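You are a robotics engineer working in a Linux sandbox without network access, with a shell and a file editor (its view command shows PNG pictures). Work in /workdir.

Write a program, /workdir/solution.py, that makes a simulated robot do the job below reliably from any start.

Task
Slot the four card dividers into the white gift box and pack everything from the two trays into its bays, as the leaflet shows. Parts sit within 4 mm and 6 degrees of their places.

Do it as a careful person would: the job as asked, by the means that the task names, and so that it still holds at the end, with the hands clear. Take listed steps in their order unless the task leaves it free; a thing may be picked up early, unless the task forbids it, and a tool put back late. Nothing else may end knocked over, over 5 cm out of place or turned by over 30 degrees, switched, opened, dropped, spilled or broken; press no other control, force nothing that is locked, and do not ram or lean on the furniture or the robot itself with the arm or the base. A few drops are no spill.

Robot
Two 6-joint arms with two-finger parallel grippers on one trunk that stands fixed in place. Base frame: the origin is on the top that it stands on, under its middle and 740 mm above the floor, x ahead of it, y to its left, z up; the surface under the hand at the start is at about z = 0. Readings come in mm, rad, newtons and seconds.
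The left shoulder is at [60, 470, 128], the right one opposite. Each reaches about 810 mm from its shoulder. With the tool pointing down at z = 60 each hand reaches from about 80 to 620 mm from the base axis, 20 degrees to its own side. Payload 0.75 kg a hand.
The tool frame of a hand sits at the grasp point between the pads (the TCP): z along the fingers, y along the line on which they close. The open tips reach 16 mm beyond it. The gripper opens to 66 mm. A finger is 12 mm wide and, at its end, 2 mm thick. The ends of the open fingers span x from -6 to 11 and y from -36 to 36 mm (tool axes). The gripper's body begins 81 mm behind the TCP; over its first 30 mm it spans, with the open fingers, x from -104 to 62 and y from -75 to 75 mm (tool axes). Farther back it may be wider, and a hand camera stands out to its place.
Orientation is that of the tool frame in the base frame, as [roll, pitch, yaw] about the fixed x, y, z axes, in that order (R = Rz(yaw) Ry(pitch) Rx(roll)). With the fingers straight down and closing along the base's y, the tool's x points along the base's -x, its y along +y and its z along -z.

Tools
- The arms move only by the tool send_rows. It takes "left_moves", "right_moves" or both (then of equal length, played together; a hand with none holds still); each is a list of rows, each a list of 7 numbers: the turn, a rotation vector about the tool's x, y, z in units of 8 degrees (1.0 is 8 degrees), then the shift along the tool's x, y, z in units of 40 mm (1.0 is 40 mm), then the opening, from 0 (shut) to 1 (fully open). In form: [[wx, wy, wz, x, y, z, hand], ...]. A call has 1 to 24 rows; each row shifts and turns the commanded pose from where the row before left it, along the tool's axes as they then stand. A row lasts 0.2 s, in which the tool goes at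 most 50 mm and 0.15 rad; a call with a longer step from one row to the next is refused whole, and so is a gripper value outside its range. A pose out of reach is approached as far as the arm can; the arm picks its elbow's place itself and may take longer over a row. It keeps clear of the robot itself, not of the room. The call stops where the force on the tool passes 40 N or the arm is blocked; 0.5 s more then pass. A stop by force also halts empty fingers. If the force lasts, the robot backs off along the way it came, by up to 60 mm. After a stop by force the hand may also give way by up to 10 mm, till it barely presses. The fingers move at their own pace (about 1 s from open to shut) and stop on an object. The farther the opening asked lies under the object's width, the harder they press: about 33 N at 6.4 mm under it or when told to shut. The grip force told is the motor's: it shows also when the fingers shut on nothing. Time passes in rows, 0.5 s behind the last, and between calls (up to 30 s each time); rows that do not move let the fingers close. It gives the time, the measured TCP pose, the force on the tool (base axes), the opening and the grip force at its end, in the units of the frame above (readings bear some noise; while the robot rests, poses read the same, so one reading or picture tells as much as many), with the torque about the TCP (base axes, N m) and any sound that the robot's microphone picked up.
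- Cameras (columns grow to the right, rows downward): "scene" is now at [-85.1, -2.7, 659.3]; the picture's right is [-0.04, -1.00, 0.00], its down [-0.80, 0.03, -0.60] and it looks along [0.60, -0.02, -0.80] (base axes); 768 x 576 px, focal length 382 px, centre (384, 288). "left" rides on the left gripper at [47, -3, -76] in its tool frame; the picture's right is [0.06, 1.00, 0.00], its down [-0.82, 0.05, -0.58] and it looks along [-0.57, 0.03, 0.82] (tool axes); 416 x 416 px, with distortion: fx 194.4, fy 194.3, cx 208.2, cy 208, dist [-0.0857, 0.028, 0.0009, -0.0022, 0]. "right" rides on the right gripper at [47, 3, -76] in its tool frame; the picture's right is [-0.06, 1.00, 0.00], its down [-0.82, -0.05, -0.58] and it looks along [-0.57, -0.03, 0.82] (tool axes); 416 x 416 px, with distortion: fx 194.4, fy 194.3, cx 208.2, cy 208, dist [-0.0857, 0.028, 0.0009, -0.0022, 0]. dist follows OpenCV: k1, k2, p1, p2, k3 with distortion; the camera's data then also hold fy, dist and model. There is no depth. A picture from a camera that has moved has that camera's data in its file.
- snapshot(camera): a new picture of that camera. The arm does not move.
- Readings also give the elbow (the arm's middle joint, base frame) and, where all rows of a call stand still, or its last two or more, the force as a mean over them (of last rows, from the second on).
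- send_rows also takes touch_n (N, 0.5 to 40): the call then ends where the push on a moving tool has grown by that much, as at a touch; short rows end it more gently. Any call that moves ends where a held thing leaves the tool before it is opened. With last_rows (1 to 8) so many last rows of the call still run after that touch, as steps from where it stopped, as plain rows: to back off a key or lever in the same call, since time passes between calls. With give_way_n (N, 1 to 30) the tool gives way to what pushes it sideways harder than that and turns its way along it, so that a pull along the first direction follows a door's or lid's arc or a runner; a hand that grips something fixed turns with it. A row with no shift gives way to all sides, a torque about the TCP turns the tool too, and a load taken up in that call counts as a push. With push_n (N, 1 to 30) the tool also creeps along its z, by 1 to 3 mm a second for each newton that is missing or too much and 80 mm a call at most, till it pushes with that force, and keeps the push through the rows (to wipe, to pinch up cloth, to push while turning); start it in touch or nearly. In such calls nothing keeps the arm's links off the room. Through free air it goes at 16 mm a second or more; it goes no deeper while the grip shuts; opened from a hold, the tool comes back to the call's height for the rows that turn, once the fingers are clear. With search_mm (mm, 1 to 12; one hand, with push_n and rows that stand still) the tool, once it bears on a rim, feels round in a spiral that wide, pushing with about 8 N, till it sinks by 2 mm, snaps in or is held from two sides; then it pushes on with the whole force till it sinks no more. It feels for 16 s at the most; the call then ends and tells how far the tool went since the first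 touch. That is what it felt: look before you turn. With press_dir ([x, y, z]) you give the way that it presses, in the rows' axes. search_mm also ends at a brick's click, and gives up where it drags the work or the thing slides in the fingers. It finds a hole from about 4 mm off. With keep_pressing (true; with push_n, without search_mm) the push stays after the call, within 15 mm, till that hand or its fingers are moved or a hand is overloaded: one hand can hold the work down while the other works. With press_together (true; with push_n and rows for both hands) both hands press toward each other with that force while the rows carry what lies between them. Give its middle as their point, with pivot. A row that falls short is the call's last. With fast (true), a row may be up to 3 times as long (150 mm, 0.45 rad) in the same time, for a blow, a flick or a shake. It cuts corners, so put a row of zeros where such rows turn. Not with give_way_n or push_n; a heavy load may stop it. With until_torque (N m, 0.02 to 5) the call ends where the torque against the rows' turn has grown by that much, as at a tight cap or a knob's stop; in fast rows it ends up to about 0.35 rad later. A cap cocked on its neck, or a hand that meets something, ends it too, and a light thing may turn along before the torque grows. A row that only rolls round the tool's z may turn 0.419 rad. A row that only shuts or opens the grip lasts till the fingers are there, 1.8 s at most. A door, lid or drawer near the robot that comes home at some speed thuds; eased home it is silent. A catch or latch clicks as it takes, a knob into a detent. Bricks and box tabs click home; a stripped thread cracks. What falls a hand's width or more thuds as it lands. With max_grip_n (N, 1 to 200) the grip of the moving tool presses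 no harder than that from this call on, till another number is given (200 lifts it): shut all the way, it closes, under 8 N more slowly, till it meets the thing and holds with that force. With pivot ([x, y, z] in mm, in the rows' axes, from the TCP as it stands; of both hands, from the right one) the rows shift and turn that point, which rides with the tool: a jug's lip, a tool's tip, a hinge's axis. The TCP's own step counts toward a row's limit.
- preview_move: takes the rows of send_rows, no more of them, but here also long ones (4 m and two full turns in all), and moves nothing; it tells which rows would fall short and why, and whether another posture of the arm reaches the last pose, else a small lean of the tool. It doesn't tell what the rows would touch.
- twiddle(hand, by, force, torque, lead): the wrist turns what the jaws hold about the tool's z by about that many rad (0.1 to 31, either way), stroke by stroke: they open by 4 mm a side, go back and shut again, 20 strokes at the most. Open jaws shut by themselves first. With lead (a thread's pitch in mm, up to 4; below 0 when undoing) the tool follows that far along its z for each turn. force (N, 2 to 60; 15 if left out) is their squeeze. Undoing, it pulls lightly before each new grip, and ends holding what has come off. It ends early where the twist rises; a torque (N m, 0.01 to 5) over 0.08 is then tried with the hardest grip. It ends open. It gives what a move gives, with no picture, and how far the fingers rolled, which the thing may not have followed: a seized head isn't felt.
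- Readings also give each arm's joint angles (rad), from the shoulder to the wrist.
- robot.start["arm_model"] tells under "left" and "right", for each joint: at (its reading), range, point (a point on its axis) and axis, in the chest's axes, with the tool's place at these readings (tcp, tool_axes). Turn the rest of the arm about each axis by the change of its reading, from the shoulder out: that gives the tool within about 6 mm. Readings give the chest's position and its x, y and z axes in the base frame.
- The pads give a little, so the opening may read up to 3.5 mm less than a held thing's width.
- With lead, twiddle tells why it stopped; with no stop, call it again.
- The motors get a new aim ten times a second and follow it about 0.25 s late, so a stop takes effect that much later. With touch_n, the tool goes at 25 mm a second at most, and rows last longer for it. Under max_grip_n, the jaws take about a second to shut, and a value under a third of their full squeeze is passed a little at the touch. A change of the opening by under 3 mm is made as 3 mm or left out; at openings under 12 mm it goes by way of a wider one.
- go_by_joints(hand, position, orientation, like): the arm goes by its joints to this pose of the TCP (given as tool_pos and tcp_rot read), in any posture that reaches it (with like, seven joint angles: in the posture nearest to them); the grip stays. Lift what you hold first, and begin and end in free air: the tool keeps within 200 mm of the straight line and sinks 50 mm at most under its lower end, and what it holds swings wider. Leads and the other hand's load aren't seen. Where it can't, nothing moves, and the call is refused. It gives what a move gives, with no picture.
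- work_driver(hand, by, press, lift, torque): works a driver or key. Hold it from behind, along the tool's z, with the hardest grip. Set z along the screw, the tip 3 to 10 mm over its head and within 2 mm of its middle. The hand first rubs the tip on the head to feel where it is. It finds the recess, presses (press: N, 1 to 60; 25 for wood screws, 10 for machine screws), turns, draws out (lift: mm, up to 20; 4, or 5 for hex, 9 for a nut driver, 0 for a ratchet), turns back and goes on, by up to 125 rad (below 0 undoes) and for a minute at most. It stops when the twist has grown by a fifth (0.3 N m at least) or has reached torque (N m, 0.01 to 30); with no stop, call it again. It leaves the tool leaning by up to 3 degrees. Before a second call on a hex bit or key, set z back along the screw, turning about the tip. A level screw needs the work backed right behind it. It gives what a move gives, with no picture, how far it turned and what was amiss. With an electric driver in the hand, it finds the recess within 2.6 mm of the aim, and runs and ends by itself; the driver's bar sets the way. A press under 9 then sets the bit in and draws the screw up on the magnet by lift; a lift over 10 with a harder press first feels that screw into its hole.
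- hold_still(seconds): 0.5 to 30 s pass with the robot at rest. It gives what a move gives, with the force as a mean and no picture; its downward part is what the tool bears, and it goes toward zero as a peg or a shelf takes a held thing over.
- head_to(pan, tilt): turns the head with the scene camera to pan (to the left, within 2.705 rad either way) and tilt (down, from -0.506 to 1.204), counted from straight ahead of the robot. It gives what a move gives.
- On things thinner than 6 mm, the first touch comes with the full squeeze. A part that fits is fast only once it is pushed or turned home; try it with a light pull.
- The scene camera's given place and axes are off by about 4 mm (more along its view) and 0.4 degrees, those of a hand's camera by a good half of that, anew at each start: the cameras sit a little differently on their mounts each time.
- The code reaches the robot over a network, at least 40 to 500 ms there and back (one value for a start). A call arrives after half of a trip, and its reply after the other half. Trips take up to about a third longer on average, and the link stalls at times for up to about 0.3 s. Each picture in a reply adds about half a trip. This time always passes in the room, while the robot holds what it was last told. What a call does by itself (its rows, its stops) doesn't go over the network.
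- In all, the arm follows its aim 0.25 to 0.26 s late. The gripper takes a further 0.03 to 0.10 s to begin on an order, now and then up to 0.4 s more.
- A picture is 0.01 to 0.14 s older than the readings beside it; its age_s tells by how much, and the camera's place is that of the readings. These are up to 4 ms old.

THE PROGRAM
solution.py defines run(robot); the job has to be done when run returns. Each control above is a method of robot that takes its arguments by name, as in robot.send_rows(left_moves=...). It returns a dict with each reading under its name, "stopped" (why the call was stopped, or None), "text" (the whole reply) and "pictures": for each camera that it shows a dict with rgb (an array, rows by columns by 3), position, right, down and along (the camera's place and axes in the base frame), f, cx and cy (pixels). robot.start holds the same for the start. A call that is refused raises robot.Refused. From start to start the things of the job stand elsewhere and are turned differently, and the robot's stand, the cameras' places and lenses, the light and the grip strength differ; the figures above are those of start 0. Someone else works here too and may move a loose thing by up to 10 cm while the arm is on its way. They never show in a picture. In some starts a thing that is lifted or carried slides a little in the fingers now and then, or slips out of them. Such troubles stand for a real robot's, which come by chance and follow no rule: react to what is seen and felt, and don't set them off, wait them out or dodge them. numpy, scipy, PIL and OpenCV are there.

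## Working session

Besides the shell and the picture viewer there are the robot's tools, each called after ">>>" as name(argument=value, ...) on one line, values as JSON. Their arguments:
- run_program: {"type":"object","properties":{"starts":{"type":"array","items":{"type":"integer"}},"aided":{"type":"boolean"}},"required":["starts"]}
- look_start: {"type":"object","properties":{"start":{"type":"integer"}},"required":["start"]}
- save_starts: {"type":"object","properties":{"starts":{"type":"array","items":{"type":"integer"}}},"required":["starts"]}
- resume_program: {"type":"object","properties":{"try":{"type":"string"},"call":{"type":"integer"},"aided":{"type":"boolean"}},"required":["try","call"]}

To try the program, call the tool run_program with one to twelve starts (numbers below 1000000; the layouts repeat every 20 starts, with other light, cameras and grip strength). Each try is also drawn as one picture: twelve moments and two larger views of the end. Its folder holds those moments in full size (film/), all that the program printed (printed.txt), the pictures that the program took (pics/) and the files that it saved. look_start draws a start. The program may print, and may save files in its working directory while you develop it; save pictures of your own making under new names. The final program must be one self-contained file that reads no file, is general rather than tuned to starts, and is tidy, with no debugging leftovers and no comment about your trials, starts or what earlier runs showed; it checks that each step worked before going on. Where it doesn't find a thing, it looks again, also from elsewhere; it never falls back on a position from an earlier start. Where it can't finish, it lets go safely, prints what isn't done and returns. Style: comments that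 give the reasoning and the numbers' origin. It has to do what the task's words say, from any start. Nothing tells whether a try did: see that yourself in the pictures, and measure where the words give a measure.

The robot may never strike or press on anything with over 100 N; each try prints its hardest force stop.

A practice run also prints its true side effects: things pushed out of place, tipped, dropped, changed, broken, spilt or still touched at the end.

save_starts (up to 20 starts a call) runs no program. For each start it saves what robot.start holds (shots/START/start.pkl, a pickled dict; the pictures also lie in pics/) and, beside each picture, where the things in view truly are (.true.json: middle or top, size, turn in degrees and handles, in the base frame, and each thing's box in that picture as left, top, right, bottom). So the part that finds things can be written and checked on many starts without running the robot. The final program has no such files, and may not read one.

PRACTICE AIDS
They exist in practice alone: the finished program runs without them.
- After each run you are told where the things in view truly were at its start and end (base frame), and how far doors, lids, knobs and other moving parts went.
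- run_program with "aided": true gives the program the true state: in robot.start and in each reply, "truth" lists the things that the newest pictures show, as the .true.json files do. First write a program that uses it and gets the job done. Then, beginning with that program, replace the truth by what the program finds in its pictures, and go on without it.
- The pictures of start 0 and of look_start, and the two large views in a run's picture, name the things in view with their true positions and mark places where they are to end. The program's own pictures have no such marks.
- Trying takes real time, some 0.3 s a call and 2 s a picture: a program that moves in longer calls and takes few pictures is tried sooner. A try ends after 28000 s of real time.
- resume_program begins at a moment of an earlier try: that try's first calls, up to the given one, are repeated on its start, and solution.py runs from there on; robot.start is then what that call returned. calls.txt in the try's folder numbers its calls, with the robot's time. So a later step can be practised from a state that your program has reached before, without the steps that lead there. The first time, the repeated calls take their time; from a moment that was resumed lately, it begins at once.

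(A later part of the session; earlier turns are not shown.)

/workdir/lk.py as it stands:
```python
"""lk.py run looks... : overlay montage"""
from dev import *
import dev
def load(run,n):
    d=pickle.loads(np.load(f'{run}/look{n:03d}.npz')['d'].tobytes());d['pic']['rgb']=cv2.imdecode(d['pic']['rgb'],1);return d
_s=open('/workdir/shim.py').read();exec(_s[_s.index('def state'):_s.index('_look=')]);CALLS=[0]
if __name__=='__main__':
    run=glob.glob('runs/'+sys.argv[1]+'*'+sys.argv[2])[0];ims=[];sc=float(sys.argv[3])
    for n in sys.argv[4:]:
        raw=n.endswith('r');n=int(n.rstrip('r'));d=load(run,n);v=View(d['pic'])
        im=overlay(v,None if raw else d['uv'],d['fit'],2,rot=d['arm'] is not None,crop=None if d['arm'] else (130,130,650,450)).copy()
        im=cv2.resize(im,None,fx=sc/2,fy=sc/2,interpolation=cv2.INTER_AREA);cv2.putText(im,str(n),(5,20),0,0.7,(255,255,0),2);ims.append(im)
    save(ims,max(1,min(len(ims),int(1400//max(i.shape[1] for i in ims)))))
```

```bash
cd /workdir && cat src/i_plan.py src/k_job.py
```

```text
# ----------------------------------------------------------------------------
# Choosing a hand and a grip
# ----------------------------------------------------------------------------
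class Grip:
    """One way to hold a thing: the tool's pose on it, its width there, the squeeze in N, and a cost."""

    def __init__(self, tool, width, force, cost):
        self.tool, self.width, self.force, self.cost = tool, width, force, cost


def grips(spots, width, force, yaws=(0, 180), cost=0):
    """Grips from above with the fingertips at any of some spots, the best first. Leaning adds reach."""
    return [Grip(pose(*spot, yaw, pitch) @ DOWN @ pose(z=-TIP), width, force, cost + rank + abs(pitch) / 12)
            for (rank, spot), yaw, pitch in itertools.product(enumerate(spots), yaws, (0, -8, -16, -24, 8, 16))]


# The tips go only as deep as a safe hold needs, because the bays leave them little room. Cartons
# and soft things get a light squeeze; the thin dividers feel the full one at the first touch anyway.
CARTON_GRIPS = grips([(0, 0, 9), (-12, 0, 9), (0, 0, 11), (-30, 0, 9), (30, 0, 9)], 27, 8)
GRIPS = {
    'short divider': grips([(0, 0, 20), (-12, 0, 20)], 3, 200),
    'long divider': grips([(0, 0, 20), (0, 14, 20), (0, 56, 20)], 3, 200, (90, -90)),
    'tube': grips([(-24, 0, 7.5), (-24, 0, 9.5)], 23.5, 10),
    'charger': grips([(0, 0, 16), (-12, 0, 16), (12, 0, 16)], 33, 15),
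    'insert': grips([(0, 0, 16)], 3, 15),  # by the web between its holes: it is too wide for the hand
    'dental kit': CARTON_GRIPS, 'comb': CARTON_GRIPS, 'cotton buds': CARTON_GRIPS,
    'cable': grips([(0, 0, 6), (0, 0, 9)], 38, 10),
    'tea': grips([(0, 0, 21)], 38, 8) + grips([(0, 0, 21)], 54, 8, (90, -90), 6),
    'towel': grips([(0, 0, 8), (-12, 0, 8), (0, 0, 10), (-26, 0, 8), (26, 0, 8)], 41, 8),
    'battery': grips([(0, 0, 50), (-15, 0, 50), (15, 0, 50)], 28, 30),
    'bottle': grips([(0, 0, 68)], 20, 25, range(0, 360, 30)),
}
LET_GO = 4.0  # the fingers open this much wider than a thing to let go of it
AJAR = 4.0    # the opening for pressing on a thing's top
SNUG = ('short divider', 'long divider', 'insert', 'bottle')  # these have about 1 mm of play in their places
TALL = ('battery',)                                           # and this would topple if drawn by its top


def levelled(thing):
    """A thing's pose without a slight tilt, which the pads will take out."""
    T = thing.pose
    return T if tilt_of(T) > 7 else pose(*thing.middle, yaw_of(T)) @ inv(pose(*thing.shape.middle))


def room(world, thing, T, opening):
    """The gap between a hand at a pose and all but the thing that it handles."""
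    hand = hand_bodies(T, opening)
    return gap(hand, world.bodies(thing), min(6.0, *(lowest(*body) for body in hand)))


def reaches(arm, T, rise, spare=1.0):
    """Whether a hand gets to a pose and to one above it, its wrist unwound. Plans keep some reach spare."""
    return abs(yaw_of(T @ DOWN)) < 120 - 5 * spare and all(
        arm.stretch(X) < 591 - 7 * spare and arm.joints_for(X, margin=0.1 + 0.1 * spare) is not None
        for X in (raised(T, rise), T))


def release_height(world, thing, T, opening, most):
    """How far above a pose the hand has to stay for its fingers to be clear; None if over `most`."""
    def clear(height):
        return room(world, thing, raised(T, height), opening) > 1.0

    low, high = 0.0, most
    if not clear(high):
        return None
    if clear(low):
        return low
    while high - low > 1:
        middle = (low + high) / 2
        low, high = (low, middle) if clear(middle) else (middle, high)
    return high


def clearance(world, thing, T, most):
    """The gap around a thing on its way down to a pose, up to a limit."""
    return gap([(thing.shape, raised(T, height)) for height in (4, 12, 24, 36)], world.bodies(thing), most)


def neighbours(world, thing, T):
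    """The loose things in the box that lie next to or under a thing at a pose."""
    return [other for other in world.known(thing) if other.holder is world.box and other.kind not in SNUG
            and gap([(thing.shape, T)], [other.body], 6) < 6]


def centred(world, thing, place):
    """A place, shifted by up to 2 mm to the middle of the room that the ribs and the neighbours leave."""
    for axis in np.eye(3)[:2] if thing.kind not in SNUG else ():
        options = [(abs(way), Place(place.holder, place.local @ pose(*way * axis))) for way in np.arange(-2, 2.1, 0.5)]
        others = [other.body for other in world.known(thing) if axis[1] or other.kind in ('box', 'long divider')]
        place = max(options, key=lambda item: gap([(thing.shape, raised(item[1].pose, 4))], others, 1.5) - item[0] / 4)[1]
    return place


def tippings(thing):
    """A thing's poses when tipped up about an edge of its underside, the slightest first, with a cost."""
    shape, options = thing.shape, []
    # Half of the angle at which the thing would topple, and no more than the slope of a finger's back.
    most = np.minimum((25, 20), np.arctan2(shape.high[:2], shape.middle[2]) / DEG / 2) * (thing.kind not in SNUG)
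    for roll, pitch in itertools.product(range(-20, 21, 4), range(-25, 26, 5)):
        if abs(pitch) <= most[0] and abs(roll) <= most[1] and min(abs(roll), abs(pitch)) <= 5:
            X = about((np.sign(pitch) * shape.high[0], -np.sign(roll) * shape.high[1]), pose(pitch=pitch, roll=roll))
            options.append(((apply(X, shape.middle)[2] - shape.middle[2]) / 2 + (abs(roll) + abs(pitch)) / 8, X))
    return sorted(options, key=lambda item: item[0])


def landing(world, arm, thing, grip, T, limit, spare=1.0):
    """The pose, relative to its place T, in which a thing is best let go, and a cost.

    The fingers are wedges, too thick for the gaps beside most things. Leaning away from a wall
    makes room for them, and a thing that already rests on one edge sinks flat without wandering.
    The cost is the free fall that remains, in mm, and a little for the tipping.
    """
    best = limit, None
    least = clearance(world, thing, T, 2.2) - 0.2  # tipping must not bring a thing closer to the walls on its way in
    for cost, X in tippings(thing):
        # A thing that falls while tipped lands on a corner, so there the fall counts for more.
        tool, weight = T @ X @ grip.tool, 1 + cost / 15
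        if cost > best[0] - 1:
            break
        height = release_height(world, thing, tool, grip.width + LET_GO, (best[0] - cost) / weight)
        if height is not None and reaches(arm, raised(tool, height), RIM + 8 - height, spare) and (
                tilt_of(X) < 1 or clearance(world, thing, raised(T @ X, height), 2.2) > least):
            best = cost + weight * height, inv(T) @ raised(T @ X, height)
    return best


def best_grip(world, thing, start, goal, limit):
    """The cheapest way to take a thing from one pose to another: (cost, arm, grip); the limit and None if none."""
    best = limit, None, None
    for grip, arm in itertools.product(sorted(GRIPS[thing.kind], key=lambda grip: grip.cost), world.arms):
        ends = start @ grip.tool, goal @ grip.tool
        total = grip.cost + abs(yaw_of(ends[1] @ DOWN)) / 200 + sum(max(0, arm.stretch(T) - 540) for T in ends) / 40
        if (total < best[0] - 0.3 and reaches(arm, ends[0], 50) and reaches(arm, ends[1], RIM + 8)
                and room(world, thing, ends[0], grip.width + 6) > 1):
            fall, release = landing(world, arm, thing, grip, goal, min(55, 4 * (best[0] - total)))
            if release is not None:
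                best = total + fall / 4, arm, grip
    return best


def pressing(world, thing, place):
    """Where to put the shut fingertips on a thing to draw it to a place: the arm, and its pose on the thing.

    A thing that is turned is drawn by the end that is farther off, else by its middle.
    """
    def off(spot):
        return (apply(place.pose, spot) - apply(thing.pose, spot))[:2]

    middle = thing.shape.middle
    ends = [middle + (s * 0.65 * thing.shape.high[0], 0, 0) for s in (-1, 1)]
    end = max(ends, key=lambda spot: np.linalg.norm(off(spot)))
    for spot in [end, middle] if np.linalg.norm(off(end) - off(middle)) > 1.0 else [middle]:
        over = apply(thing.pose, spot) + (0, 0, 100)
        depth, owner = cast([thing.body], over, np.array([[0, 0, -1.0]]))[:2]
        for pitch, arm in itertools.product((0, -10, -20), sorted(world.arms, key=lambda arm: -arm.sign * over[1])):
            T = pose(*over[:2], over[2] - depth[0], yaw_of(place.pose), pitch) @ DOWN @ pose(-4, 0, -TIP)
            if owner[0] == 0 and reaches(arm, T, 70, 0) and room(world, thing, T, AJAR) > 1:
                return arm, inv(thing.pose) @ T
    return None, None


def stopovers(world, thing):
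    """Where one hand can leave a thing for the other: a divider in a free slot, the rest on the table."""
    if thing.kind.endswith('divider'):
        places = [Place(world.box, pose(0, y, FLOOR)) for y in SLOTS_Y if thing.kind == 'short divider']
    else:
        places = [Place(None, pose(x, y, 0, yaw)) for x in (125, 95) for y in (0, 90, -90) for yaw in (0, 90)]
    return [place for place in places if apart(place.pose, thing.pose)[0] > 15
            and gap([(thing.shape, raised(place.pose, 1))], world.bodies(thing), 30) > (0.3 if place.holder else 20)]


def route(world, thing, goal):
    """The next leg of a thing's way to a place: the arm (None if there is no way), the grip, and the leg's end."""
    (cost, arm, grip), stop = best_grip(world, thing, levelled(thing), goal.pose, 30), goal
    # A stopover is worth its while if it saves about 14 mm of free fall.
    for place in stopovers(world, thing) if cost > 7 else ():
        first = best_grip(world, thing, levelled(thing), place.pose, cost - 3.5)
        second = first[1] and best_grip(world, thing, place.pose, goal.pose, cost - 3.5 - first[0])
        if second and second[1]:
            cost, arm, grip, stop = 3 + first[0] + second[0], first[1], first[2], place
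    return arm, grip, stop


# ----------------------------------------------------------------------------
# The job
# ----------------------------------------------------------------------------
BACK, FRONT = 33.25, -60.75           # the middles of the bays behind and before the long divider
BAYS = (104.9, 57.8, -11.25, -92.65)  # and from left to right
# The leaflet's steps in their order, with the places in the box. Within a step, what stands by a wall goes first.
PACKING = [
    ('short divider', 0, SLOTS_Y[2], 0), ('short divider', 0, SLOTS_Y[1], 0), ('short divider', 0, SLOTS_Y[0], 0),
    ('long divider', SLOT_X, 0, 0),
    ('tube', BACK + 1.3, BAYS[0], 0), ('tube', BACK + 1.3, BAYS[1], 0),
    ('charger', FRONT, BAYS[0], 0), ('charger', FRONT, BAYS[1], 0), ('insert', FRONT, BAYS[3], 0),
    ('dental kit', BACK, BAYS[2] + 29, 0), ('cotton buds', BACK, BAYS[2] - 29, 0), ('comb', BACK, BAYS[2], 0),
    ('cable', FRONT, BAYS[2] + 21.25, 0), ('tea', FRONT, BAYS[2] - 21.25, 0),
    ('towel', BACK, BAYS[2] + 21, 16.5), ('towel', BACK, BAYS[2] - 21, 16.5),
    ('battery', BACK, BAYS[3] - 15.5, 0), ('battery', BACK, BAYS[3] + 16.5, 0),
    ('bottle', FRONT, BAYS[3] - 16.1, 0), ('bottle', FRONT, BAYS[3] + 16.1, 0),
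]


def place_for(world, kind, x, y, z):
    """A bottle goes into the insert's hole, wherever the insert has come to stand."""
    if kind == 'bottle':
        return Place(world.of_kind('insert')[0], pose(0, y - BAYS[3]))
    return Place(world.box, pose(x, y, FLOOR + z))


def lies_within(thing, place, distance):
    """Whether a thing rests within some mm of a place. The task allows 1.5 degrees for each mm."""
    T = inv(place.pose) @ thing.pose
    turn = tilt_of(T) if thing.shape.is_round else apart(pose(), T)[1]
    shift = np.linalg.norm(apply(T, thing.shape.middle) - thing.shape.middle)
    return max(shift, turn / 1.5) < distance and not thing.lost and not isinstance(thing.holder, Arm)


def make_room(rig, thing, place, packed):
    """Where the things beside a place leave a gap of less than 2 mm, draw them outward, clear of the back ribs."""
    for other in neighbours(rig.world, thing, place.pose) * 2:
        home = packed.get(other)
        if home and home.local[2, 3] == place.local[2, 3] and other.kind not in TALL and (
                gap([(thing.shape, place.pose)], [other.body]) < 2):
            ease(rig, other, Place(home.holder, home.local @ pose(-0.8, np.copysign(1.5, (home.local - place.local)[1, 3]))))


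def advance(rig, thing, place, packed):
    """Do the next thing that brings a thing nearer to its place."""
    world = rig.world
    easy = thing.holder is world.box and thing.kind not in SNUG + TALL
    if easy and lies_within(thing, place, 9) and tilt_of(thing.pose) < 4 and ease(rig, thing, place):
        return
    if thing.holder not in rig.arms:
        make_room(rig, thing, place, packed)
    goal = centred(world, thing, place)
    if not carry(rig, thing, goal) and not (easy and ease(rig, thing, goal)):
        raise Trouble('no hand can take the %s to its place' % thing.kind)


def pack(rig, thing, place, packed):
    """Bring a thing to its place. After any trouble, take stock again and go on from how things then stand.

    The pictures place a thing to within 1 mm, so the aim is tighter than the task's 4 mm. It widens
    with each correction. What has to be taken out again for one gets more leeway from the start.
    """
    trouble, leeway = None, 3.2 if thing.kind in SNUG + TALL else 2.0
    for _ in range(14):
        try:
            if trouble:
                withdraw(rig)
                review(rig)
                set_aside(rig, thing)
            trouble = None
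            if lies_within(thing, place, leeway):
                return
            leeway += 0.6 * lies_within(thing, place, 9)
            advance(rig, thing, place, packed)
        except Trouble as news:
            trouble = news
    if not lies_within(thing, place, 9):
        raise trouble or Trouble('the %s does not stay in its place' % thing.kind)


def pack_step(rig, step, packed):
    """Pack the nearest thing that is left of a step's kind."""
    world, kind = rig.world, step[0]
    place = place_for(world, *step)
    left = [thing for thing in world.of_kind(kind) if thing not in packed]
    if not left:
        raise Trouble('no %s was found' % kind)
    thing = min(left, key=lambda thing: apart(thing.pose, world.box.pose)[0])
    pack(rig, thing, place, packed)
    packed[thing] = place


def finish(rig):
    """Put down what is still held, and take the hands away."""
    withdraw(rig)
    for arm in rig.arms:
        thing = rig.held(arm)
        if thing is not None:
            T = pose(125, arm.sign * 90)
            rig.travel(arm, raised(T, 20) @ inv(thing.local))
            rig.creep(arm, T @ inv(thing.local))
            rig.fingers(arm, OPEN)
            rig.world.hand_over(thing, None)
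        rig.park(arm)


def run(robot):
    rig, packed = Rig(robot), {}
    try:
        take_stock(rig)
        for step in PACKING:
            pack_step(rig, step, packed)
    except Trouble as trouble:
        print('Stopped: %s. Not packed: %s.' % (trouble, ', '.join(step[0] for step in PACKING[len(packed):])))
    try:
        finish(rig)
    except Trouble as trouble:
        print('The hands could not be taken away: %s.' % trouble)
    for thing, place in packed.items():
        if not lies_within(thing, place, 4):
            print('The %s does not seem to sit exactly in its place.' % thing.kind)
```

```bash
cd /workdir && cat src/j_skills.py; cat shim.py ed.py build.py
```

```text
# ----------------------------------------------------------------------------
# Taking and putting
# ----------------------------------------------------------------------------
def holds(arm, thing):
    """The pads give a little, so the opening reads somewhat less than the thing's width."""
    return max(thing.grip.width - 6, 0.6) < arm.width < thing.grip.width + 4


def check_hold(arm, thing):
    if not holds(arm, thing):
        raise Trouble('the %s is not in the hand' % thing.kind)


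def seat_in_hand(world, arm, thing, grip):
    """The pads centre a thing and turn it parallel to them; along them it stays as it lay."""
    world.hand_over(thing, arm)
    world.loosen(thing.at, seen_from(thing.local, np.eye(4), spread((0.3, 3, 0.3), (2, 0.3, 3))))
    squared = [1, 3, 5]
    noise = spread(0.3, (0.4, 0, 0.3) if thing.kind.endswith('divider') else 1.0)[squared][:, squared]
    world.learn((adjoint(thing.local) @ world.block(thing.at))[squared], -step_of(thing.local @ grip.tool)[squared], noise)


def take(rig, arm, thing, grip):
    """Come down on a thing in stages, making sure at each that it is still there, and lift it."""
    world, planned = rig.world, thing.pose
    slotted = thing.kind in SNUG and thing.rides_on(world.box) and lowest(*thing.body) < FLOOR + 10

    def tool(height=0.0):
        return raised(levelled(thing) @ grip.tool, height)

    def check(least):
        if slotted:
            return rig.follow([arm], thing)
        world.loosen(thing.at, resting(thing.shape, thing.pose, 0.7, 0.5, 0.1, 0.7))
        rig.follow([arm], thing, resting(thing.shape, thing.pose, 8, 6, 1, 1))
        if apart(thing.pose, planned)[0] > 6:
            world.hand_over(thing, None)  # it stays where it was seen, even if its tray has moved too
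            raise Trouble('the %s has moved' % thing.kind)
        if world.support(thing) < least:
            raise Trouble('the %s is not where it was' % thing.kind)

    rig.travel(arm, tool(next((height for height in (50, 70) if room(world, thing, tool(height), OPEN + 10) >= 6), 90)))
    check(0.28)
    # The insert's holes leave the fingers less room than is seen from outside.
    extras = (10,) if thing.kind == 'insert' else (24, 18, 12)
    extra = next((extra for extra in extras if room(world, thing, tool(), min(OPEN, grip.width + extra)) > 2), 6)
    rig.fingers(arm, grip.width + extra)
    rig.creep(arm, rig.above(arm, tool(), apply(thing.pose, thing.shape.corners)[:, 2].max() + 6), 20)
    check(0.25)
    if rig.creep(arm, tool(), 8) > 2.5:
        raise Trouble('the fingers met something above the %s' % thing.kind)
    check(0.15)
    thing.grip = grip
    rig.fingers(arm, 0, grip.force)
    check_hold(arm, thing)
    seat_in_hand(world, arm, thing, grip)
    start = arm.pose
    rig.move(arm, [raised(start, 15)], pace=4)
    rig.move(arm, [raised(start, 50)], pace=15)
    check_hold(arm, thing)


def watch_point(rig, arm, T, thing, target):
    """The pose from which the free hand sees most of a thing at a target pose, while the other hand is at T."""
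    world, free = rig.world, rig.other(arm)
    working = hand_bodies(T, arm.width) + hand_bodies(raised(T, 60), arm.width)
    bodies = [(thing.shape, target)] + world.bodies(thing) + working[:4]
    view, best = View(rig.robot.start['pictures'][free.side]), (0, None)
    for yaw, pitch in itertools.product((30, 60, 90), (-25, -45)):
        for distance in range(220, 460, 30):
            X = viewpoint(free, apply(target, thing.shape.middle), -free.sign * yaw, pitch, distance)
            hand = hand_bodies(X, OPEN)
            if reaches(free, X, 0) and apply(X, FINGERTIPS)[:, 2].min() > 105 and gap(hand, working, 30) >= 30:
                view.T = X @ free.mount
                best = max(best, (len(Outline(view, bodies + hand, [0]).uv), X), key=lambda item: item[0])
                break
    return best[1]


def watchers(rig, arm, T, thing, target):
    """One camera can't tell depth, so the free hand comes to watch from the side. Gives the hands that look."""
    X = watch_point(rig, arm, T, thing, target)
    if X is None:
        return [arm]
    rig.travel(rig.other(arm), X)
    return [arm, rig.other(arm)]


def draw_out(rig, arm):
    """Lift the fingers slowly out from between things, and open them when they are clear."""
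    start = arm.pose
    rig.move(arm, [raised(start, 20)], pace=5)
    rig.move(arm, [rig.above(arm, raised(start, 45), RIM + 35)], pace=20)
    rig.fingers(arm, OPEN)


# The stops on the way down into the box: the height of the thing's underside, and the sideways miss
# that is allowed there. A strict stop lies just above each edge that a thing could catch on (the rim
# at 62, ribs and dividers at 40, the insert at 34, the notches at 22), and a mere check 8 mm below it.
ANY = 99.0
SNUG_STOPS = [(68, 2.0), (57, ANY), (52, ANY), (43.5, 0.8), (32, ANY)]
STOPS = {'short divider': SNUG_STOPS, 'long divider': SNUG_STOPS + [(25.5, 1.2), (14, ANY)], 'insert': SNUG_STOPS,
         'bottle': [(72, 2.0), (50, ANY), (37.5, 0.8), (26, ANY)]}
LOOSE_STOPS = [(72, 2.0), (44, 1.5)]
# A divider is only 2 mm shorter than the box is wide. Turned a little, it passes the rim with 7 mm to
# spare, and the walls centre it as it is turned back. The insert passes the rim 3 mm off the wall.
ENTRIES = {'short divider': pose(yaw=15), 'long divider': pose(yaw=12), 'insert': pose(y=3)}


class Delivery:
    """Lowering the held thing to a place and letting go of it."""

    def __init__(self, rig, arm, place):
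        self.rig, self.world, self.arm, self.place = rig, rig.world, arm, place
        self.thing, self.cameras = rig.held(arm), [arm]
        self.snug = self.thing.kind in SNUG and place.holder is not None
        self.entry = ENTRIES.get(self.thing.kind, pose()) if self.snug else pose()
        if np.linalg.norm(self.entry[:3, 3]) == 0 and yaw_of(place.pose @ inv(self.thing.local) @ DOWN) > 0:
            self.entry = inv(self.entry)  # of the two ways to turn, the one that unwinds the wrist
        self.plan()

    def plan(self):
        """Choose the pose in which to let go, for the thing as it now sits in the fingers."""
        thing = self.thing
        self.seat = thing.local
        grip = Grip(inv(self.seat), thing.grip.width, thing.grip.force, 0)
        self.release = landing(self.world, self.arm, thing, grip, self.place.pose, 75, spare=0)[1]
        if self.release is None:
            raise Trouble('there is no room for the %s' % thing.kind)

    def bottom(self):
        return lowest(self.thing.shape, self.place.pose @ self.release)

    def aim(self, height):
        """The tool's pose for a height of the thing's underside."""
        entry = between(pose(), self.entry, np.clip((height - 52) / 5, 0, 1))
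        return raised(self.place.pose @ entry @ self.release, height - self.bottom()) @ inv(self.thing.local)

    def slide_since(self, seat):
        corners = self.thing.shape.corners
        return np.linalg.norm(apply(self.thing.local, corners) - apply(seat, corners), axis=1).max()

    def inspect(self):
        """Look at the thing and its place. The box is light and may have been nudged."""
        world, thing = self.world, self.thing
        check_hold(self.arm, thing)
        world.loosen(thing.at, in_fingers(thing, 0.1, 0.1))
        world.loosen(world.box.at, spread((0.5, 0.5, 0), (0, 0, 0.2)))
        self.rig.follow(self.cameras, thing, in_fingers(thing, 5, 6))

    def miss(self, height):
        """The largest sideways offset of the thing's corners from where they should be."""
        corners = apply(self.thing.local, self.thing.shape.corners)
        return np.abs((apply(self.arm.pose, corners) - apply(self.aim(height), corners)) @ self.place.pose[:3, :2]).max()

    def approach(self):
        """Bring the thing over its place, and see whether it has slid in the fingers on the way."""
        rig, arm = self.rig, self.arm
        rig.travel(arm, within_reach(arm, self.aim(98 if self.place.holder else self.bottom() + 30)))
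        if self.place.holder:
            T = self.aim(max(40, self.bottom()))
            self.cameras = watchers(rig, arm, T, self.thing, T @ self.thing.local)
        self.world.loosen(self.thing.at, in_fingers(self.thing, 0.6, 0.4))
        self.inspect()
        if self.slide_since(self.seat) > 2:
            self.plan()

    def lower(self):
        """Go from stop to stop. After a miss, rise a little and come down again; after a catch, go back."""
        stops = STOPS.get(self.thing.kind, LOOSE_STOPS) if self.place.holder else [(self.bottom() + 14, ANY)]
        last = (self.bottom() + 0.5, ANY if self.snug or not self.place.holder else 1.2)
        stops = [stop for stop in stops if stop[0] > last[0] + 6] + [last]
        at, misses, catches = 0, 0, 0
        while catches < (5 if self.snug else 3) and misses < 8:
            (height, play), seat = stops[at], self.thing.local
            self.rig.creep(self.arm, self.aim(height), 5 if self.snug else 8)
            self.inspect()
            if self.thing.middle[2] - apply(self.aim(height) @ self.thing.local, self.thing.shape.middle)[2] > 2.5 or (
                    self.slide_since(seat) > 4):
                at, catches = max(0, at - 1), catches + 1
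            elif self.miss(height) > play * (1 + misses / 4):
                misses += 1
            elif at + 1 < len(stops):
                at, misses = at + 1, 0
                continue
            else:
                return
            self.rig.move(self.arm, [within_reach(self.arm, self.aim(stops[at][0] + 8.5))], pace=4)
        raise Trouble('the %s does not go into its place' % self.thing.kind)

    def let_go(self):
        """Open a little, draw the fingers out, and see where the thing has come to rest."""
        rig, world, arm, thing = self.rig, self.world, self.arm, self.thing
        rig.fingers(arm, thing.grip.width + LET_GO + (2 if thing.grip.width < 10 else 0))
        doubt = resting(thing.shape, self.place.pose, *((0.5, 0.3, 0.2, 0.2) if self.snug else (2, 2, 0.3, 0.4)))
        stuck = [thing.pose, between(thing.pose, self.place.pose, 0.4)] if apart(thing.pose, self.place.pose)[0] > 6 else []
        world.put(thing, self.place.holder, self.place.local, doubt)
        draw_out(rig, arm)
        for other in neighbours(world, thing, thing.pose):
            world.loosen(other.at, resting(other.shape, other.pose, 1, 0.7))
        rig.follow(self.cameras, thing, resting(thing.shape, thing.pose, 5, 5, 4, 7), stuck)

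    def run(self):
        self.approach()
        self.lower()
        self.let_go()


def ease(rig, thing, place):
    """Draw a thing toward a place close by, with the fingertips on its top. Tells whether a hand got there."""
    world = rig.world
    arm, tool = pressing(world, thing, place)
    if arm is None:
        return False
    rig.park(rig.other(arm))
    rig.travel(arm, rig.above(arm, thing.pose @ tool, RIM + 30))
    cameras = watchers(rig, arm, thing.pose @ tool, thing, thing.pose)
    world.loosen(thing.at, resting(thing.shape, thing.pose, 0.7, 0.5))
    rig.follow(cameras, thing)
    rig.fingers(arm, AJAR)
    rig.creep(arm, raised(thing.pose @ tool, 1), 8)
    spot = apply(tool, (0, 0, TIP))
    went = rig.drag(arm, (apply(place.pose, spot) - apply(thing.pose, spot)) * (1, 1, 0))
    draw_out(rig, arm)
    # The fingertips may have slid, or the thing may have turned about its other end.
    T = shifted(thing.pose, 0.6 * went)
    world.put(thing, world.box, inv(world.box.pose) @ T, resting(thing.shape, T, 1.5, 1.5, 0.3, 0.4))
    world.loosen(world.box.at, spread((1, 1, 0), (0, 0, 0.4)))
    rig.follow(cameras, thing, resting(thing.shape, T, 4, 4, 3, 5), [place.pose])
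    return True


def deliver(rig, thing, places):
    """Put the held thing down at the first of some places that has room for it as it sits in the hand."""
    for place in places:
        try:
            delivery = Delivery(rig, thing.holder, place)
        except Trouble:
            continue
        return delivery.run()
    raise Trouble('there is no room to put the %s down' % thing.kind)


def carry(rig, thing, goal):
    """One leg of a thing's way to its goal. Tells whether there is a way."""
    if thing.holder not in rig.arms:
        arm, grip, goal = route(rig.world, thing, goal)
        if arm is None:
            return False
        rig.park(rig.other(arm))
        take(rig, arm, thing, grip)
    deliver(rig, thing, [goal] + stopovers(rig.world, thing))
    return True


def set_aside(rig, thing):
    """After a trouble, a fresh grip is the safest. Only a divider can't stand on the table for one."""
    if thing.holder in rig.arms and not thing.kind.endswith('divider'):
        deliver(rig, thing, stopovers(rig.world, thing))


def withdraw(rig):
    """After a trouble: note what has slipped from the fingers, and lift both hands clear."""
    for arm in rig.arms:
        thing = rig.held(arm)
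        if thing is not None and not holds(arm, thing):
            rig.world.hand_over(thing, None)
            thing.lost, thing = True, None
        if thing is None and 0.6 < arm.width < OPEN - 2:
            rig.fingers(arm, max(arm.opening, arm.width + LET_GO))
        rig.move(arm, [rig.above(arm, arm.pose, CLEAR)], pace=10)
        if thing is None and arm.opening < OPEN:
            rig.fingers(arm, OPEN)
# ---- development shim
import pickle, time, traceback, functools
np.set_printoptions(precision=1, suppress=True, linewidth=200)
LOG=open('log.txt','w');CALLS=[0];NOW=[0.0];LOOKS=[];TRUTH=[None];RIG=[None]
def log(*a): print('[%d %.0fs]'%(CALLS[0],NOW[0]),*a,file=LOG,flush=True)
class Counting:
    def __init__(s,r): s.r=r;s.start=r.start;s.Refused=r.Refused
    def __getattr__(s,n):
        f=getattr(s.r,n)
        def g(**k):
            CALLS[0]+=1;r=f(**k);NOW[0]=r.get('t',NOW[0])
            if n=='snapshot': TRUTH[0]=r.get('truth')
            if n!='snapshot' and not r.get('stopped') is None: log('STOPPED',r['stopped'])
            if r.get('heard'): log('SOUND',r['heard'])
            return r
        return g
def state(w,full=False):
    d=dict(arms=[{k:(v.copy() if hasattr(v,'copy') else v) for k,v in vars(a).items()} for a in w.arms],head=w.head.copy(),
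      things=[dict({k:v for k,v in vars(t).items() if k not in('shape','holder')},grip=t.grip and dict(vars(t.grip)),holder=None if t.holder is None else t.holder.side if isinstance(t.holder,Arm) else w.things.index(t.holder)) for t in w.things],
      tints={None if k is None else k.side:v for k,v in w.tints.items()},calls=CALLS[0])
    d['doubt']=w.doubt.copy() if full else np.zeros(0)
    return d
def restore(d):
    w=World.__new__(World);w.arms=[]
    for v in d['arms']:
        a=Arm.__new__(Arm);vars(a).update({k:(x.copy() if hasattr(x,'copy') else x) for k,x in v.items()});w.arms.append(a)
    side={a.side:a for a in w.arms};w.head=d['head'];w.doubt=d['doubt'].copy();w.things=[]
    for v in d['things']:
        t=Thing(v['kind'],v['at']);vars(t).update(v);w.things.append(t)
        if t.grip: t.grip=Grip(**t.grip)
    for t in w.things: t.holder=side[t.holder] if isinstance(t.holder,str) else None if t.holder is None else w.things[t.holder]
    w.tints={side.get(k):v for k,v in d['tints'].items()}
    return w
def st6(T): return step_of(T)*[1,1,1,1/DEG,1/DEG,1/DEG]
_look=World.look;_agree=agreement;LAST={}
def agreement(view,outline,fit,number):
    if len(set(outline.body))>1: LAST.update(uv=outline.uv,fit=fit)
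    return _agree(view,outline,fit,number)
def look(self,picture,arm,*a,**k):
    before=state(self,True);c0=self.camera(arm)[0].copy();v=_look(self,picture,arm,*a,**k);n=len(LOOKS);LOOKS.append(0)
    log('look',n,arm.side if arm else 'scene','fit %.2f innov %.1f %.2f'%(v.fit,*apart(c0,v.T)),' '.join('%s:%.2f'%(t.kind[:5],t.match) for t in self.things if t.points>25 and t.match<0.2)[:70])
    pic=dict(picture,rgb=cv2.imencode('.png',np.asarray(picture['rgb']))[1])
    np.savez_compressed('look%03d.npz'%n,d=np.frombuffer(pickle.dumps(dict(before=before,after=state(self),pic=pic,arm=arm.side if arm else None,uv=LAST.get('uv'),fit=LAST.get('fit'),truth=TRUTH[0])),np.uint8))
    return v
World.look=look
NAMES={'box':'white gift box','insert':'bottle insert','bottle':'gift bottle','battery':'spare battery','charger':'travel charger','tube':'cream gift tube','cable':'coiled cable','tea':'tea carton'}
def true_off(w,thing):
    """true middle and believed middle in the box frame"""
    tr=TRUTH[0]
    if not tr: return ''
    tr=tr['things'] if isinstance(tr,dict) else tr
    c=[t for t in tr if t['name']==NAMES.get(thing.kind,thing.kind)];b=[t for t in tr if t['name']=='white gift box']
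    if not c: return ''
    t=min(c,key=lambda t:np.linalg.norm(t['centre']-thing.middle));B=w.box.pose
    sh=(b[0]['centre']-w.box.middle)*[1,1,0] if b else 0
    return 'TRUE %s yaw %d tilt %d est %s'%(apply(inv(B),t['centre']-sh),(t['yaw']+(0 if thing.kind=='short divider' else 90)-yaw_of(B)+90)%180-90,t['tilt'],apply(inv(B),thing.middle))
def wrap(owner,name,before=None,after=None):
    f=getattr(owner,name) if owner else globals()[name]
    @functools.wraps(f)
    def g(*a,**k):
        s=before(*a,**k) if before else None
        r=f(*a,**k)
        if after: after(r,s,*a,**k)
        return r
    setattr(owner,name,g) if owner else globals().update({name:g})
_ti=Trouble.__init__
Trouble.__init__=lambda s,m:(log('TROUBLE',m),_ti(s,m))[1]
wrap(World,'chase',lambda w,v,t,*d:(t.pose,t.match),lambda r,s,w,v,t,*d:r and log('CHASED',t.kind,'from %.2f by'%s[1],st6(inv(s[0])@t.pose)))
wrap(Rig,'follow',None,lambda r,s,rig,a,t,*d:log(' follow',t.kind[:5],'%.2f/%d'%(t.match,t.points),'on %.2f'%(rig.world.support(rig.world.ground(t.middle),100) if rig.world.ground(t.middle) else 1),true_off(rig.world,t)))
wrap(None,'seek',lambda w,v,t,*a:(t.pose,t.match),lambda r,s,w,v,t,*a:log('SEEK',t.kind,'%.2f'%s[1],r,st6(inv(s[0])@t.pose),t.middle))
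wrap(None,'take',lambda rig,a,t,g:log('== take',t.kind,a.side,t.middle,'grip',g.tool[:3,3],Rotation.from_matrix((g.tool@DOWN)[:3,:3]).as_euler('xyz',degrees=True)))
wrap(None,'seat_in_hand',lambda w,a,t,g:log('gripped',a.width,a.squeeze,st6(inv(t.pose@g.tool)@a.pose)))
wrap(Delivery,'plan',None,lambda r,s,d:log('release',st6(d.release),'bottom %.1f'%d.bottom(),'at',d.place.local[:3,3]))
def _insp(r,s,d):
    z=lowest(*d.thing.body);log('inspect z %.1f'%z,'off',st6(inv(d.aim(z)@d.thing.local)@d.thing.pose),'miss %.1f'%d.miss(z),'slid %.1f'%d.slide_since(s),'inhand',st6(d.thing.local@d.thing.grip.tool)[[0,2,4]])
wrap(Delivery,'inspect',lambda d:d.thing.local,_insp)
wrap(Delivery,'let_go',None,lambda r,s,d:log('PLACED',d.thing.kind,'%.2f/%d'%(d.thing.match,d.thing.points),st6(inv(d.place.pose)@d.thing.pose)))
def _fing(r,s,rig,arm,opening,force=None):
    t=rig.held(arm)
    if TRUTH[0] and t and opening>0: rig.picture(arm);log(' opened',true_off(rig.world,t))
wrap(Rig,'fingers',None,_fing)
def _cp(rig,step,packed):
    n=PACKING.index(step);pickle.dump((state(rig.world,True),[rig.world.things.index(t) for t in packed]),open('cp%02d.pkl'%n,'wb'));log('CHECKPOINT',n)
wrap(None,'pack_step',_cp)
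def _fin(r,s,rig):
    w=rig.world;rig.look(None)
    for t in w.things:
        if t.rides_on(w.box): log('FINAL',t.kind,st6(inv(w.box.pose)@t.pose),'%.2f'%t.match)
    pickle.dump(state(w,True),open('final.pkl','wb'))
wrap(None,'finish',None,_fin)
wrap(None,'route',lambda *a:time.process_time(),lambda r,s,*a:log('route %.1f s'%(time.process_time()-s),r[2].local[:3,3]))
wrap(None,'ease',lambda rig,t,p:log('== ease',t.kind,st6(inv(p.pose)@t.pose)),lambda r,s,rig,t,p:log('EASED',t.kind,'%.2f/%d'%(t.match,t.points),st6(inv(p.pose)@t.pose)))
wrap(Rig,'drag',None,lambda r,s,rig,a,sh:log(' drag',sh,'went',r))
def _send(r,s,rig,arm,w,pace=0,force=None,**k):
    if force is not None: log('  force',np.array(force),'tip',apply(arm.pose,(0,0,TIP)))
wrap(Rig,'send',None,_send)
_run=run;RESUME=None;UNTIL=99
def run(robot):
    global take_stock,pack_step,Rig
    if RESUME:
        d,done=pickle.load(open('/workdir/runs/%s/cp%02d.pkl'%RESUME,'rb'));_ps=pack_step;CALLS[0]=d['calls']
        def init(rig,r):
            rig.robot=r;rig.world=restore(d);rig.arms=rig.world.arms;r.start=dict(r.start,pictures=pickle.load(open('/workdir/shots/0/start.pkl','rb'))['pictures'])
            for t in rig.world.things: t.shape=SHAPES[t.kind]
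        Rig.__init__=init;take_stock=lambda rig:None
        def pack_step(rig,step,packed):
            n=PACKING.index(step)
            if n<RESUME[1]: packed[rig.world.things[done[n]]]=place_for(rig.world,*step)
            elif n<UNTIL: _ps(rig,step,packed)
    _run(Counting(robot))
def sub(f,a,b):
    import glob
    f=glob.glob('/workdir/src/%s_*.py'%f)[0] if len(f)==1 else f
    s=open(f).read(); assert s.count(a)==1,(f,a,s.count(a)); open(f,'w').write(s.replace(a,b))
def cut(f,a,b,new):
    import glob
    f=glob.glob('/workdir/src/%s_*.py'%f)[0] if len(f)==1 else f
    s=open(f).read();i=s.index(a);j=s.index(b,i) if b else len(s);open(f,'w').write(s[:i]+new+s[j:])
import sys,glob
src=''.join(open(f).read() for f in sorted(glob.glob('/workdir/src/[a-z]_*.py')))
for f in sys.argv[1:]: src+='\n\n'+open(f).read()
open('/workdir/solution.py','w').write(src)
compile(src,'solution.py','exec')
```

```bash
cd /workdir && python3 ev.py 021; cat t34.py; cat t46.py; cat lz3.py
```

```text
021_start3 worst 3.6 ins(3.1,-0.1)! bot(2.6,-0.1) bot(3.5,0.9)! bat(-0.3,1.8) tube(-2.8,0.4) tube(-1.2,-2.6) cab(0.8,-2.5) tea(0.3,1.8)
021_start4 worst 3.4 bot(1.7,0.1) bat(-0.4,3.4)! chg(-1.1,-1.2) chg(-1.7,-0.3) tube(-1.4,-1.3) cab(0.9,-1.4) tea(-1.1,1.8)
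021_start5 worst 3.4 ins(2.2,1.0) bot(2.2,1.1) bot(3.3,0.9)! bat(-0.8,2.0) tube(-2.7,-1.1) tube(-2.9,0.0) cab(0.8,-1.7)
021_start6 worst 4.3 ins(1.7,1.4) bot(2.0,2.5)! bot(2.4,1.3) bat(-2.0,3.8)!! bat(-0.6,1.9) chg(1.5,-0.2 -3°) chg(1.5,0.9) tube(-0.5,1.9) cab(1.5,-0.3) tea(0.4,2.2)
"""accuracy of re-finding loose things in the box from a perturbed prior"""
from lz2 import *
import collections,re;E=collections.defaultdict(list);rng=np.random.default_rng(1)
for run in ('019_start4','019_start5','018_start1','018_start2','020_start5'):
  L=[];cases=[]
  for l in open(f'runs/{run}/log.txt'):
    m=re.match(r'\[(\d+) \S+ look (\d+) (\w+)',l)
    if m: L.append(m.groups())
    m=re.match(r'\[(\d+) \S+ (PLACED|EASED) (tube|charger|cable|tea|battery)',l)
    if m: cases.append((m.group(3),list({a:int(n) for c,n,a in L if c==m.group(1)}.values())))
  for kind,ns in cases:
    try: D=[load('runs/'+run,n) for n in ns]
    except Exception: continue
    for k in range(4):
        w=restore(D[0]['before']);arms=[next(x for x in w.arms if x.side==d['arm']) for d in D]
        t=min(w.of_kind(kind),key=lambda t:np.linalg.norm((t.middle-apply(arms[0].pose,(0,0,16)))[:2]))
        if t.holder is not w.box: break
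        for u in w.things:
            if u.holder is w.box and u.kind not in SNUG and true_local(D[0],w,u) is not None: u.local=true_local(D[0],w,u)
        X=t.local@pose(*rng.normal(0,1.7,2),0,rng.normal(0,1));w.put(t,w.box,X,resting(t.shape,X,2,2,0.3,0.4))
        w.look_together([d['pic'] for d in D],arms);T=true_local(D[0],w,t)
        if T is not None: E[kind].append(np.r_[(t.local-T)[:2,3],t.match,t.points])
for k in sorted(E): a=np.array(E[k]);print(k,len(a),'mean',a.mean(0),'sd',a.std(0)[:3],'max',np.abs(a[:,:2]-a[:,:2].mean(0)).max(0),'minmatch %.2f'%a[:,2].min())
"""in-hand bias: replay the inspections of each delivery into the box"""
from lz2 import *
import re,collections,dev
def cases(kinds,runs):
  out=[]
  for run in runs:
    cur=None;L=[]
    for l in open(f'runs/{run}/log.txt'):
        m=re.match(r'\[(\d+) \S+ look (\d+) (\w+)',l)
        if m: L.append(m.groups())
        if 'gripped' in l: cur=[]
        m=re.match(r'\[(\d+) \S+ inspect',l)
        if m and cur is not None: cur.append(list({a:int(n) for c,n,a in L if c==m.group(1)}.values()))
        m=re.match(r'\[(\d+) \S+ PLACED ([a-z ]+) \d',l)
        if m and cur and m.group(2) in kinds and len(cur[0])==2: out.append((run,m.group(2),[[load('runs/'+run,n) for n in ns] for ns in cur[:4]]))
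  return out
def replay(C):
  E=collections.defaultdict(list)
  for run,kind,DD in C:
    w=restore(DD[0][0]['before']);t=next(t for t in w.things if isinstance(t.holder,Arm));seat=t.local
    for i,D in enumerate(DD):
        if i:
            for a,v in zip(w.arms,D[0]['before']['arms']): b=a.pose;a.q=v['q'];a.width=v['width'];a.pose=a.true(a.q);w.moved(a,b)
            w.loosen(t.at,in_fingers(t,0.1,0.1));w.loosen(w.box.at,spread((0.5,0.5,0),(0,0,0.2)))
        w.look_together([d['pic'] for d in D],[next(x for x in w.arms if x.side==d['arm']) for d in D])
        tr=D[0]['truth'];tr=tr['things'] if isinstance(tr,dict) else tr;c=[x for x in tr if x['name']==N.get(kind,kind)];b=[x for x in tr if x['name']==N['box']]
        if i and c and b:
            x=min(c,key=lambda x:np.linalg.norm(x['centre']-t.middle));E[kind].append(np.r_[w.box.pose[:3,:3].T@(t.middle-w.box.middle-x['centre']+b[0]['centre']),st6(inv(seat)@t.local)[[0,2,4]],t.match])
  for k in E: a=np.array(E[k]);print(k,len(a),'est-true',a.mean(0)[:3],'sd',a.std(0)[:3],'slid x,z,pitch',a.mean(0)[3:6],'match %.2f'%a.mean(0)[6])
RUNS=['021_start3','021_start4','021_start5']
if __name__=='__main__':
  replay(cases(['tube','charger','insert','cable','tea','battery'],RUNS))
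  C=cases(['bottle'],RUNS)
  for lo,hi,r in ((9,43.5,14.4),(11.5,43.5,14.4),(11.5,43.5,14.1),(11.5,43.5,14.7),(11.5,44.5,14.4),(13,43.5,14.4)):
    SHAPES['bottle']=Shape([turned([(r-.1, 0), (r-.1, 56.5), (10, 66)], (145, 82, 40)), turned([(10, 66), (10, 84)], BLACK),turned([(r, lo), (r, hi)], (230, 200, 150))], is_round=True)
    print(lo,hi,r,end=' ');replay(C)
"""lz3.py kind size run:start:look[r]... : zoom on a resting thing with its outline at the TRUE pose"""
from lk import *
from lz2 import N
def true_pose(d,w,t):
    tr=d['truth'];tr=tr['things'] if isinstance(tr,dict) else tr
    c=[x for x in tr or [] if x['name']==N.get(t.kind,t.kind)];b=[x for x in tr or [] if x['name']==N['box']]
    if not c: return None
    x=min(c,key=lambda x:np.linalg.norm(x['centre']-t.middle));p=np.array(x['centre'])-((b[0]['centre']-w.box.middle) if b else 0)
    if np.linalg.norm(p-t.middle)>12 or x['tilt']>3 or not b: return None
    yaw=yaw_of(t.pose)+(x['yaw']+180-yaw_of(t.pose))%180-90
    return pose(p[0],p[1],w.level(t.shape,t.pose)+(apply(t.holder.pose,t.local[:3,3]*(1,1,0))[2] if isinstance(t.holder,Thing) and t.holder.kind in FURNITURE else 0),yaw)
if __name__=='__main__':
  kind,size=sys.argv[1].replace('_',' '),int(sys.argv[2]);ims=[]
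  for a in sys.argv[3:]:
    r,s,n=a.split(':');raw=n.endswith('r');n=int(n.rstrip('r'));d=load(f'runs/{r}_start{s}',n);w=restore(d['after']);arm=next((x for x in w.arms if x.side==d['arm']),None)
    v=w.view(d['pic'],arm);t=max(w.of_kind(kind),key=lambda t:t.points+1000*isinstance(t.holder,Arm));T=None if isinstance(t.holder,Arm) else true_pose(d,w,t)
    if T is None: T=t.pose
    print(a,st6(inv(T)@t.pose),T[2,3])
    B=[(t.shape,T)]+w.bodies(t)+w.blinds();o=Outline(v,B,[0],2.0);o.motion(v,B);p,wo=o.find_edges(v,2.0);fit=(wo*np.exp(-0.5*(p/0.9)**2)).max(1)
    lo,hi=o.uv.min(0),o.uv.max(0);c=(lo+hi)/2;h=(hi-lo).max()/2+10;k=size/(2*h)
    im=cv2.warpAffine(v.rgb,np.array([[k,0,-(c[0]-h)*k],[0,k,-(c[1]-h)*k]]),(size,size),flags=cv2.INTER_CUBIC)
    im=np.clip(255*(im/255.)**0.7,0,255).astype(np.uint8)
    for q,g in zip([] if raw else o.uv,fit): cv2.circle(im,tuple(int(x) for x in np.round((q-c+h)*k*16)),18,(0,220,0) if g>0.4 else (255,0,0),-1,cv2.LINE_AA,4)
    im=im[::-1,::-1].copy() if arm else im;cv2.putText(im,f'{s}:{n}',(5,20),0,0.6,(255,255,0),2);ims.append(im)
  save(ims,max(1,min(len(ims),1400//size)))
```

```bash
cd /workdir && cat lz2.py lk.py | head -70; for s in 3 4 5 6; do grep -n -B3 "PLACED cable" runs/021_start$s/log.txt | cut -c1-140; done
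```

```text
"""lz2.py size x0 x1 y0 y1 run:start:look... : zoom on a part of the box with outlines of all loose things at the TRUE poses"""
from lk import *
N={'box':'white gift box','insert':'bottle insert','bottle':'gift bottle','battery':'spare battery','charger':'travel charger','tube':'cream gift tube','cable':'coiled cable','tea':'tea carton'}
def true_local(d,w,t):
    tr=d['truth'];tr=tr['things'] if isinstance(tr,dict) else tr
    c=[x for x in tr or [] if x['name']==N.get(t.kind,t.kind)];b=[x for x in tr or [] if x['name']==N['box']]
    if not c or not b: return None
    x=min(c,key=lambda x:np.linalg.norm(x['centre']-t.middle));p=apply(inv(pose(*b[0]['centre'][:2],0,yaw_of(w.box.pose))),x['centre'])
    if np.linalg.norm(x['centre']-t.middle)>15: return None
    return pose(p[0]+(1.3 if t.kind=='tube' else 0),p[1],3.1 if t.kind=='tube' else 4,(x['yaw']+180-yaw_of(w.box.pose))%180-90)
if __name__=='__main__':
  size=int(sys.argv[1]);x0,x1,y0,y1=map(float,sys.argv[2:6]);ims=[]
  for a in sys.argv[6:]:
    r,s,n=a.split(':');raw=n.endswith('r');n=int(n.rstrip('r'));d=load(f'runs/{r}_start{s}',n);w=restore(d['after']);arm=next((x for x in w.arms if x.side==d['arm']),None)
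    v=w.view(d['pic'],arm);K=w.known()
    for t in K:
        if t.holder is w.box and t.kind not in SNUG and true_local(d,w,t) is not None: t.local=true_local(d,w,t)
    B=[t.body for t in K]+w.blinds();o=Outline(v,B,[i for i,t in enumerate(K) if t.kind not in FURNITURE and 'divider' not in t.kind],2.0);o.motion(v,B);p,wo=o.find_edges(v,2.0);fit=(wo*np.exp(-0.5*(p/1.2)**2)).max(1)
    uv=v.project(apply(w.box.pose,list(itertools.product((x0,x1),(y0,y1),(20,)))))
    lo,hi=uv.min(0),uv.max(0);c=(lo+hi)/2;h=(hi-lo).max()/2+4;k=size/(2*h)
    im=cv2.warpAffine(v.rgb,np.array([[k,0,-(c[0]-h)*k],[0,k,-(c[1]-h)*k]]),(size,size),flags=cv2.INTER_CUBIC)
    im=np.clip(255*(im/255.)**0.7,0,255).astype(np.uint8)
    for q,g in zip([] if raw else o.uv,fit): cv2.circle(im,tuple(int(x) for x in np.round((q-c+h)*k*16)),18,(0,220,0) if g>0.4 else (255,0,0),-1,cv2.LINE_AA,4)
    im=im[::-1,::-1].copy() if arm else im;cv2.putText(im,f'{s}:{n}',(5,20),0,0.6,(255,255,0),2);ims.append(im)
  save(ims,max(1,min(len(ims),1400//size)))
"""lk.py run looks... : overlay montage"""
from dev import *
import dev
def load(run,n):
    d=pickle.loads(np.load(f'{run}/look{n:03d}.npz')['d'].tobytes());d['pic']['rgb']=cv2.imdecode(d['pic']['rgb'],1);return d
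_s=open('/workdir/shim.py').read();exec(_s[_s.index('def state'):_s.index('_look=')]);CALLS=[0]
if __name__=='__main__':
    run=glob.glob('runs/'+sys.argv[1]+'*'+sys.argv[2])[0];ims=[];sc=float(sys.argv[3])
    for n in sys.argv[4:]:
        raw=n.endswith('r');n=int(n.rstrip('r'));d=load(run,n);v=View(d['pic'])
        im=overlay(v,None if raw else d['uv'],d['fit'],2,rot=d['arm'] is not None,crop=None if d['arm'] else (130,130,650,450)).copy()
        im=cv2.resize(im,None,fx=sc/2,fy=sc/2,interpolation=cv2.INTER_AREA);cv2.putText(im,str(n),(5,20),0,0.7,(255,255,0),2);ims.append(im)
    save(ims,max(1,min(len(ims),int(1400//max(i.shape[1] for i in ims)))))
680-[917 1449s]  opened TRUE [-214.2   51.9    9. ] yaw 5 tilt 0 est [-214.2   54.8    9.2]
681-[921 1455s] look 275 left fit 0.61 innov 0.6 0.21 
682-[921 1455s]  follow cable 0.43/138 on 1.00 TRUE [-214.4   51.1    9. ] yaw 6 tilt 0 est [-214.1   53.5    9. ]
683:[921 1455s] PLACED cable 0.43/138 [ 0.6 -0.8 -0.1 -0.   0.   0.9]
--
711-[964 1520s] look 287 right fit 0.75 innov 0.4 0.11 
712-[964 1520s] look 288 left fit 0.74 innov 0.1 0.04 
713-[964 1520s]  follow cable 0.35/147 on 0.75 TRUE [-59.9   7.8  13.1] yaw 1 tilt 0 est [-59.8  10.2  12.9]
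714:[964 1520s] PLACED cable 0.35/147 [ 0.2 -0.6 -0.1  0.   0.   0.2]
702-[960 1541s]  opened TRUE [-239.2   20.5    9. ] yaw -87 tilt 0 est [-240.4   18.4    8. ]
703-[964 1546s] look 285 left fit 0.65 innov 0.5 0.15 
704-[964 1546s]  follow cable 0.44/132 on 1.00 TRUE [-239.2   20.5    8.9] yaw -87 tilt 0 est [-241.1   19.2    8.9]
705:[964 1546s] PLACED cable 0.44/132 [ 0.1  0.  -0.1 -0.1 -0.1 -1.2]
--
733-[1007 1616s] look 297 right fit 0.82 innov 0.4 0.10 
734-[1007 1616s] look 298 left fit 0.79 innov 0.1 0.02 
735-[1007 1616s]  follow cable 0.42/147 on 0.80 TRUE [-58.9   9.7  12.9] yaw 0 tilt 0 est [-59.8   9.4  13. ]
736:[1007 1616s] PLACED cable 0.42/147 [ 0.2 -1.9 -0.   0.   0.1  1.9]
662-[875 1505s]  opened TRUE [-204.3   43.6    9.4] yaw 0 tilt 0 est [-204.    47.8    7.3]
663-[879 1511s] look 269 left fit 0.60 innov 0.7 0.21 
664-[879 1511s]  follow cable 0.41/135 on 1.00 TRUE [-204.4   42.9    9.4] yaw 0 tilt 0 est [-204.5   44.5    9.3]
665:[879 1511s] PLACED cable 0.41/135 [-0.7 -0.3 -0.1 -0.   0.  -1. ]
--
693-[922 1583s] look 281 right fit 0.75 innov 0.7 0.22 
694-[922 1583s] look 282 left fit 0.74 innov 0.3 0.04 
695-[922 1583s]  follow cable 0.37/162 on 0.74 TRUE [-60.9   7.7  13. ] yaw 1 tilt 0 est [-60.1   9.6  13.1]
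696:[922 1583s] PLACED cable 0.37/162 [-0.1 -1.8  0.1  0.   0.1  1. ]
746-[1012 1580s]  opened TRUE [-200.9   64.5    9.1] yaw 2 tilt 0 est [-199.7   66.9    7.9]
747-[1016 1585s] look 300 left fit 0.71 innov 1.1 0.06 
748-[1016 1585s]  follow cable 0.35/133 on 1.00 TRUE [-201.    64.1    9. ] yaw 2 tilt 0 est [-201.6   65.3    8.8]
749:[1016 1585s] PLACED cable 0.35/133 [-1.  -0.1 -0.2 -0.   0.   1.4]
--
777-[1060 1652s] look 312 right fit 0.77 innov 1.0 0.20 
778-[1060 1652s] look 313 left fit 0.77 innov 0.4 0.03 
779-[1060 1652s]  follow cable 0.48/137 on 0.77 TRUE [-60.1   8.   12.7] yaw 1 tilt 0 est [-59.7   9.3  12.9]
780:[1060 1652s] PLACED cable 0.48/137 [ 0.2 -2.  -0.1 -0.   0.2 -0.2]
```

```bash
cd /workdir && rm -f v/a.png && python3 lz3.py cable 340 021:3:287 021:3:288 021:5:269 021:5:282 021:3:287r 021:3:288r 021:5:269r 021:5:282r
```

```text
021:3:287 [-0.74  0.99 -0.01 -0.26  0.22 -0.85] 3.913911187317981
021:3:288 [-0.71  1.03 -0.07 -0.24  0.19 -0.85] 3.900575578653695
021:5:269 [-0.89  0.34 -0.09 -0.03  0.04 -1.98] 0.0
021:5:282 [ 0.03  0.5   0.12 -0.27  0.1  -0.46] 4.022712074358565
021:3:287r [-0.74  0.99 -0.01 -0.26  0.22 -0.85] 3.913911187317981
021:3:288r [-0.71  1.03 -0.07 -0.24  0.19 -0.85] 3.900575578653695
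021:5:269r [-0.89  0.34 -0.09 -0.03  0.04 -1.98] 0.0
021:5:282r [ 0.03  0.5   0.12 -0.27  0.1  -0.46] 4.022712074358565
```

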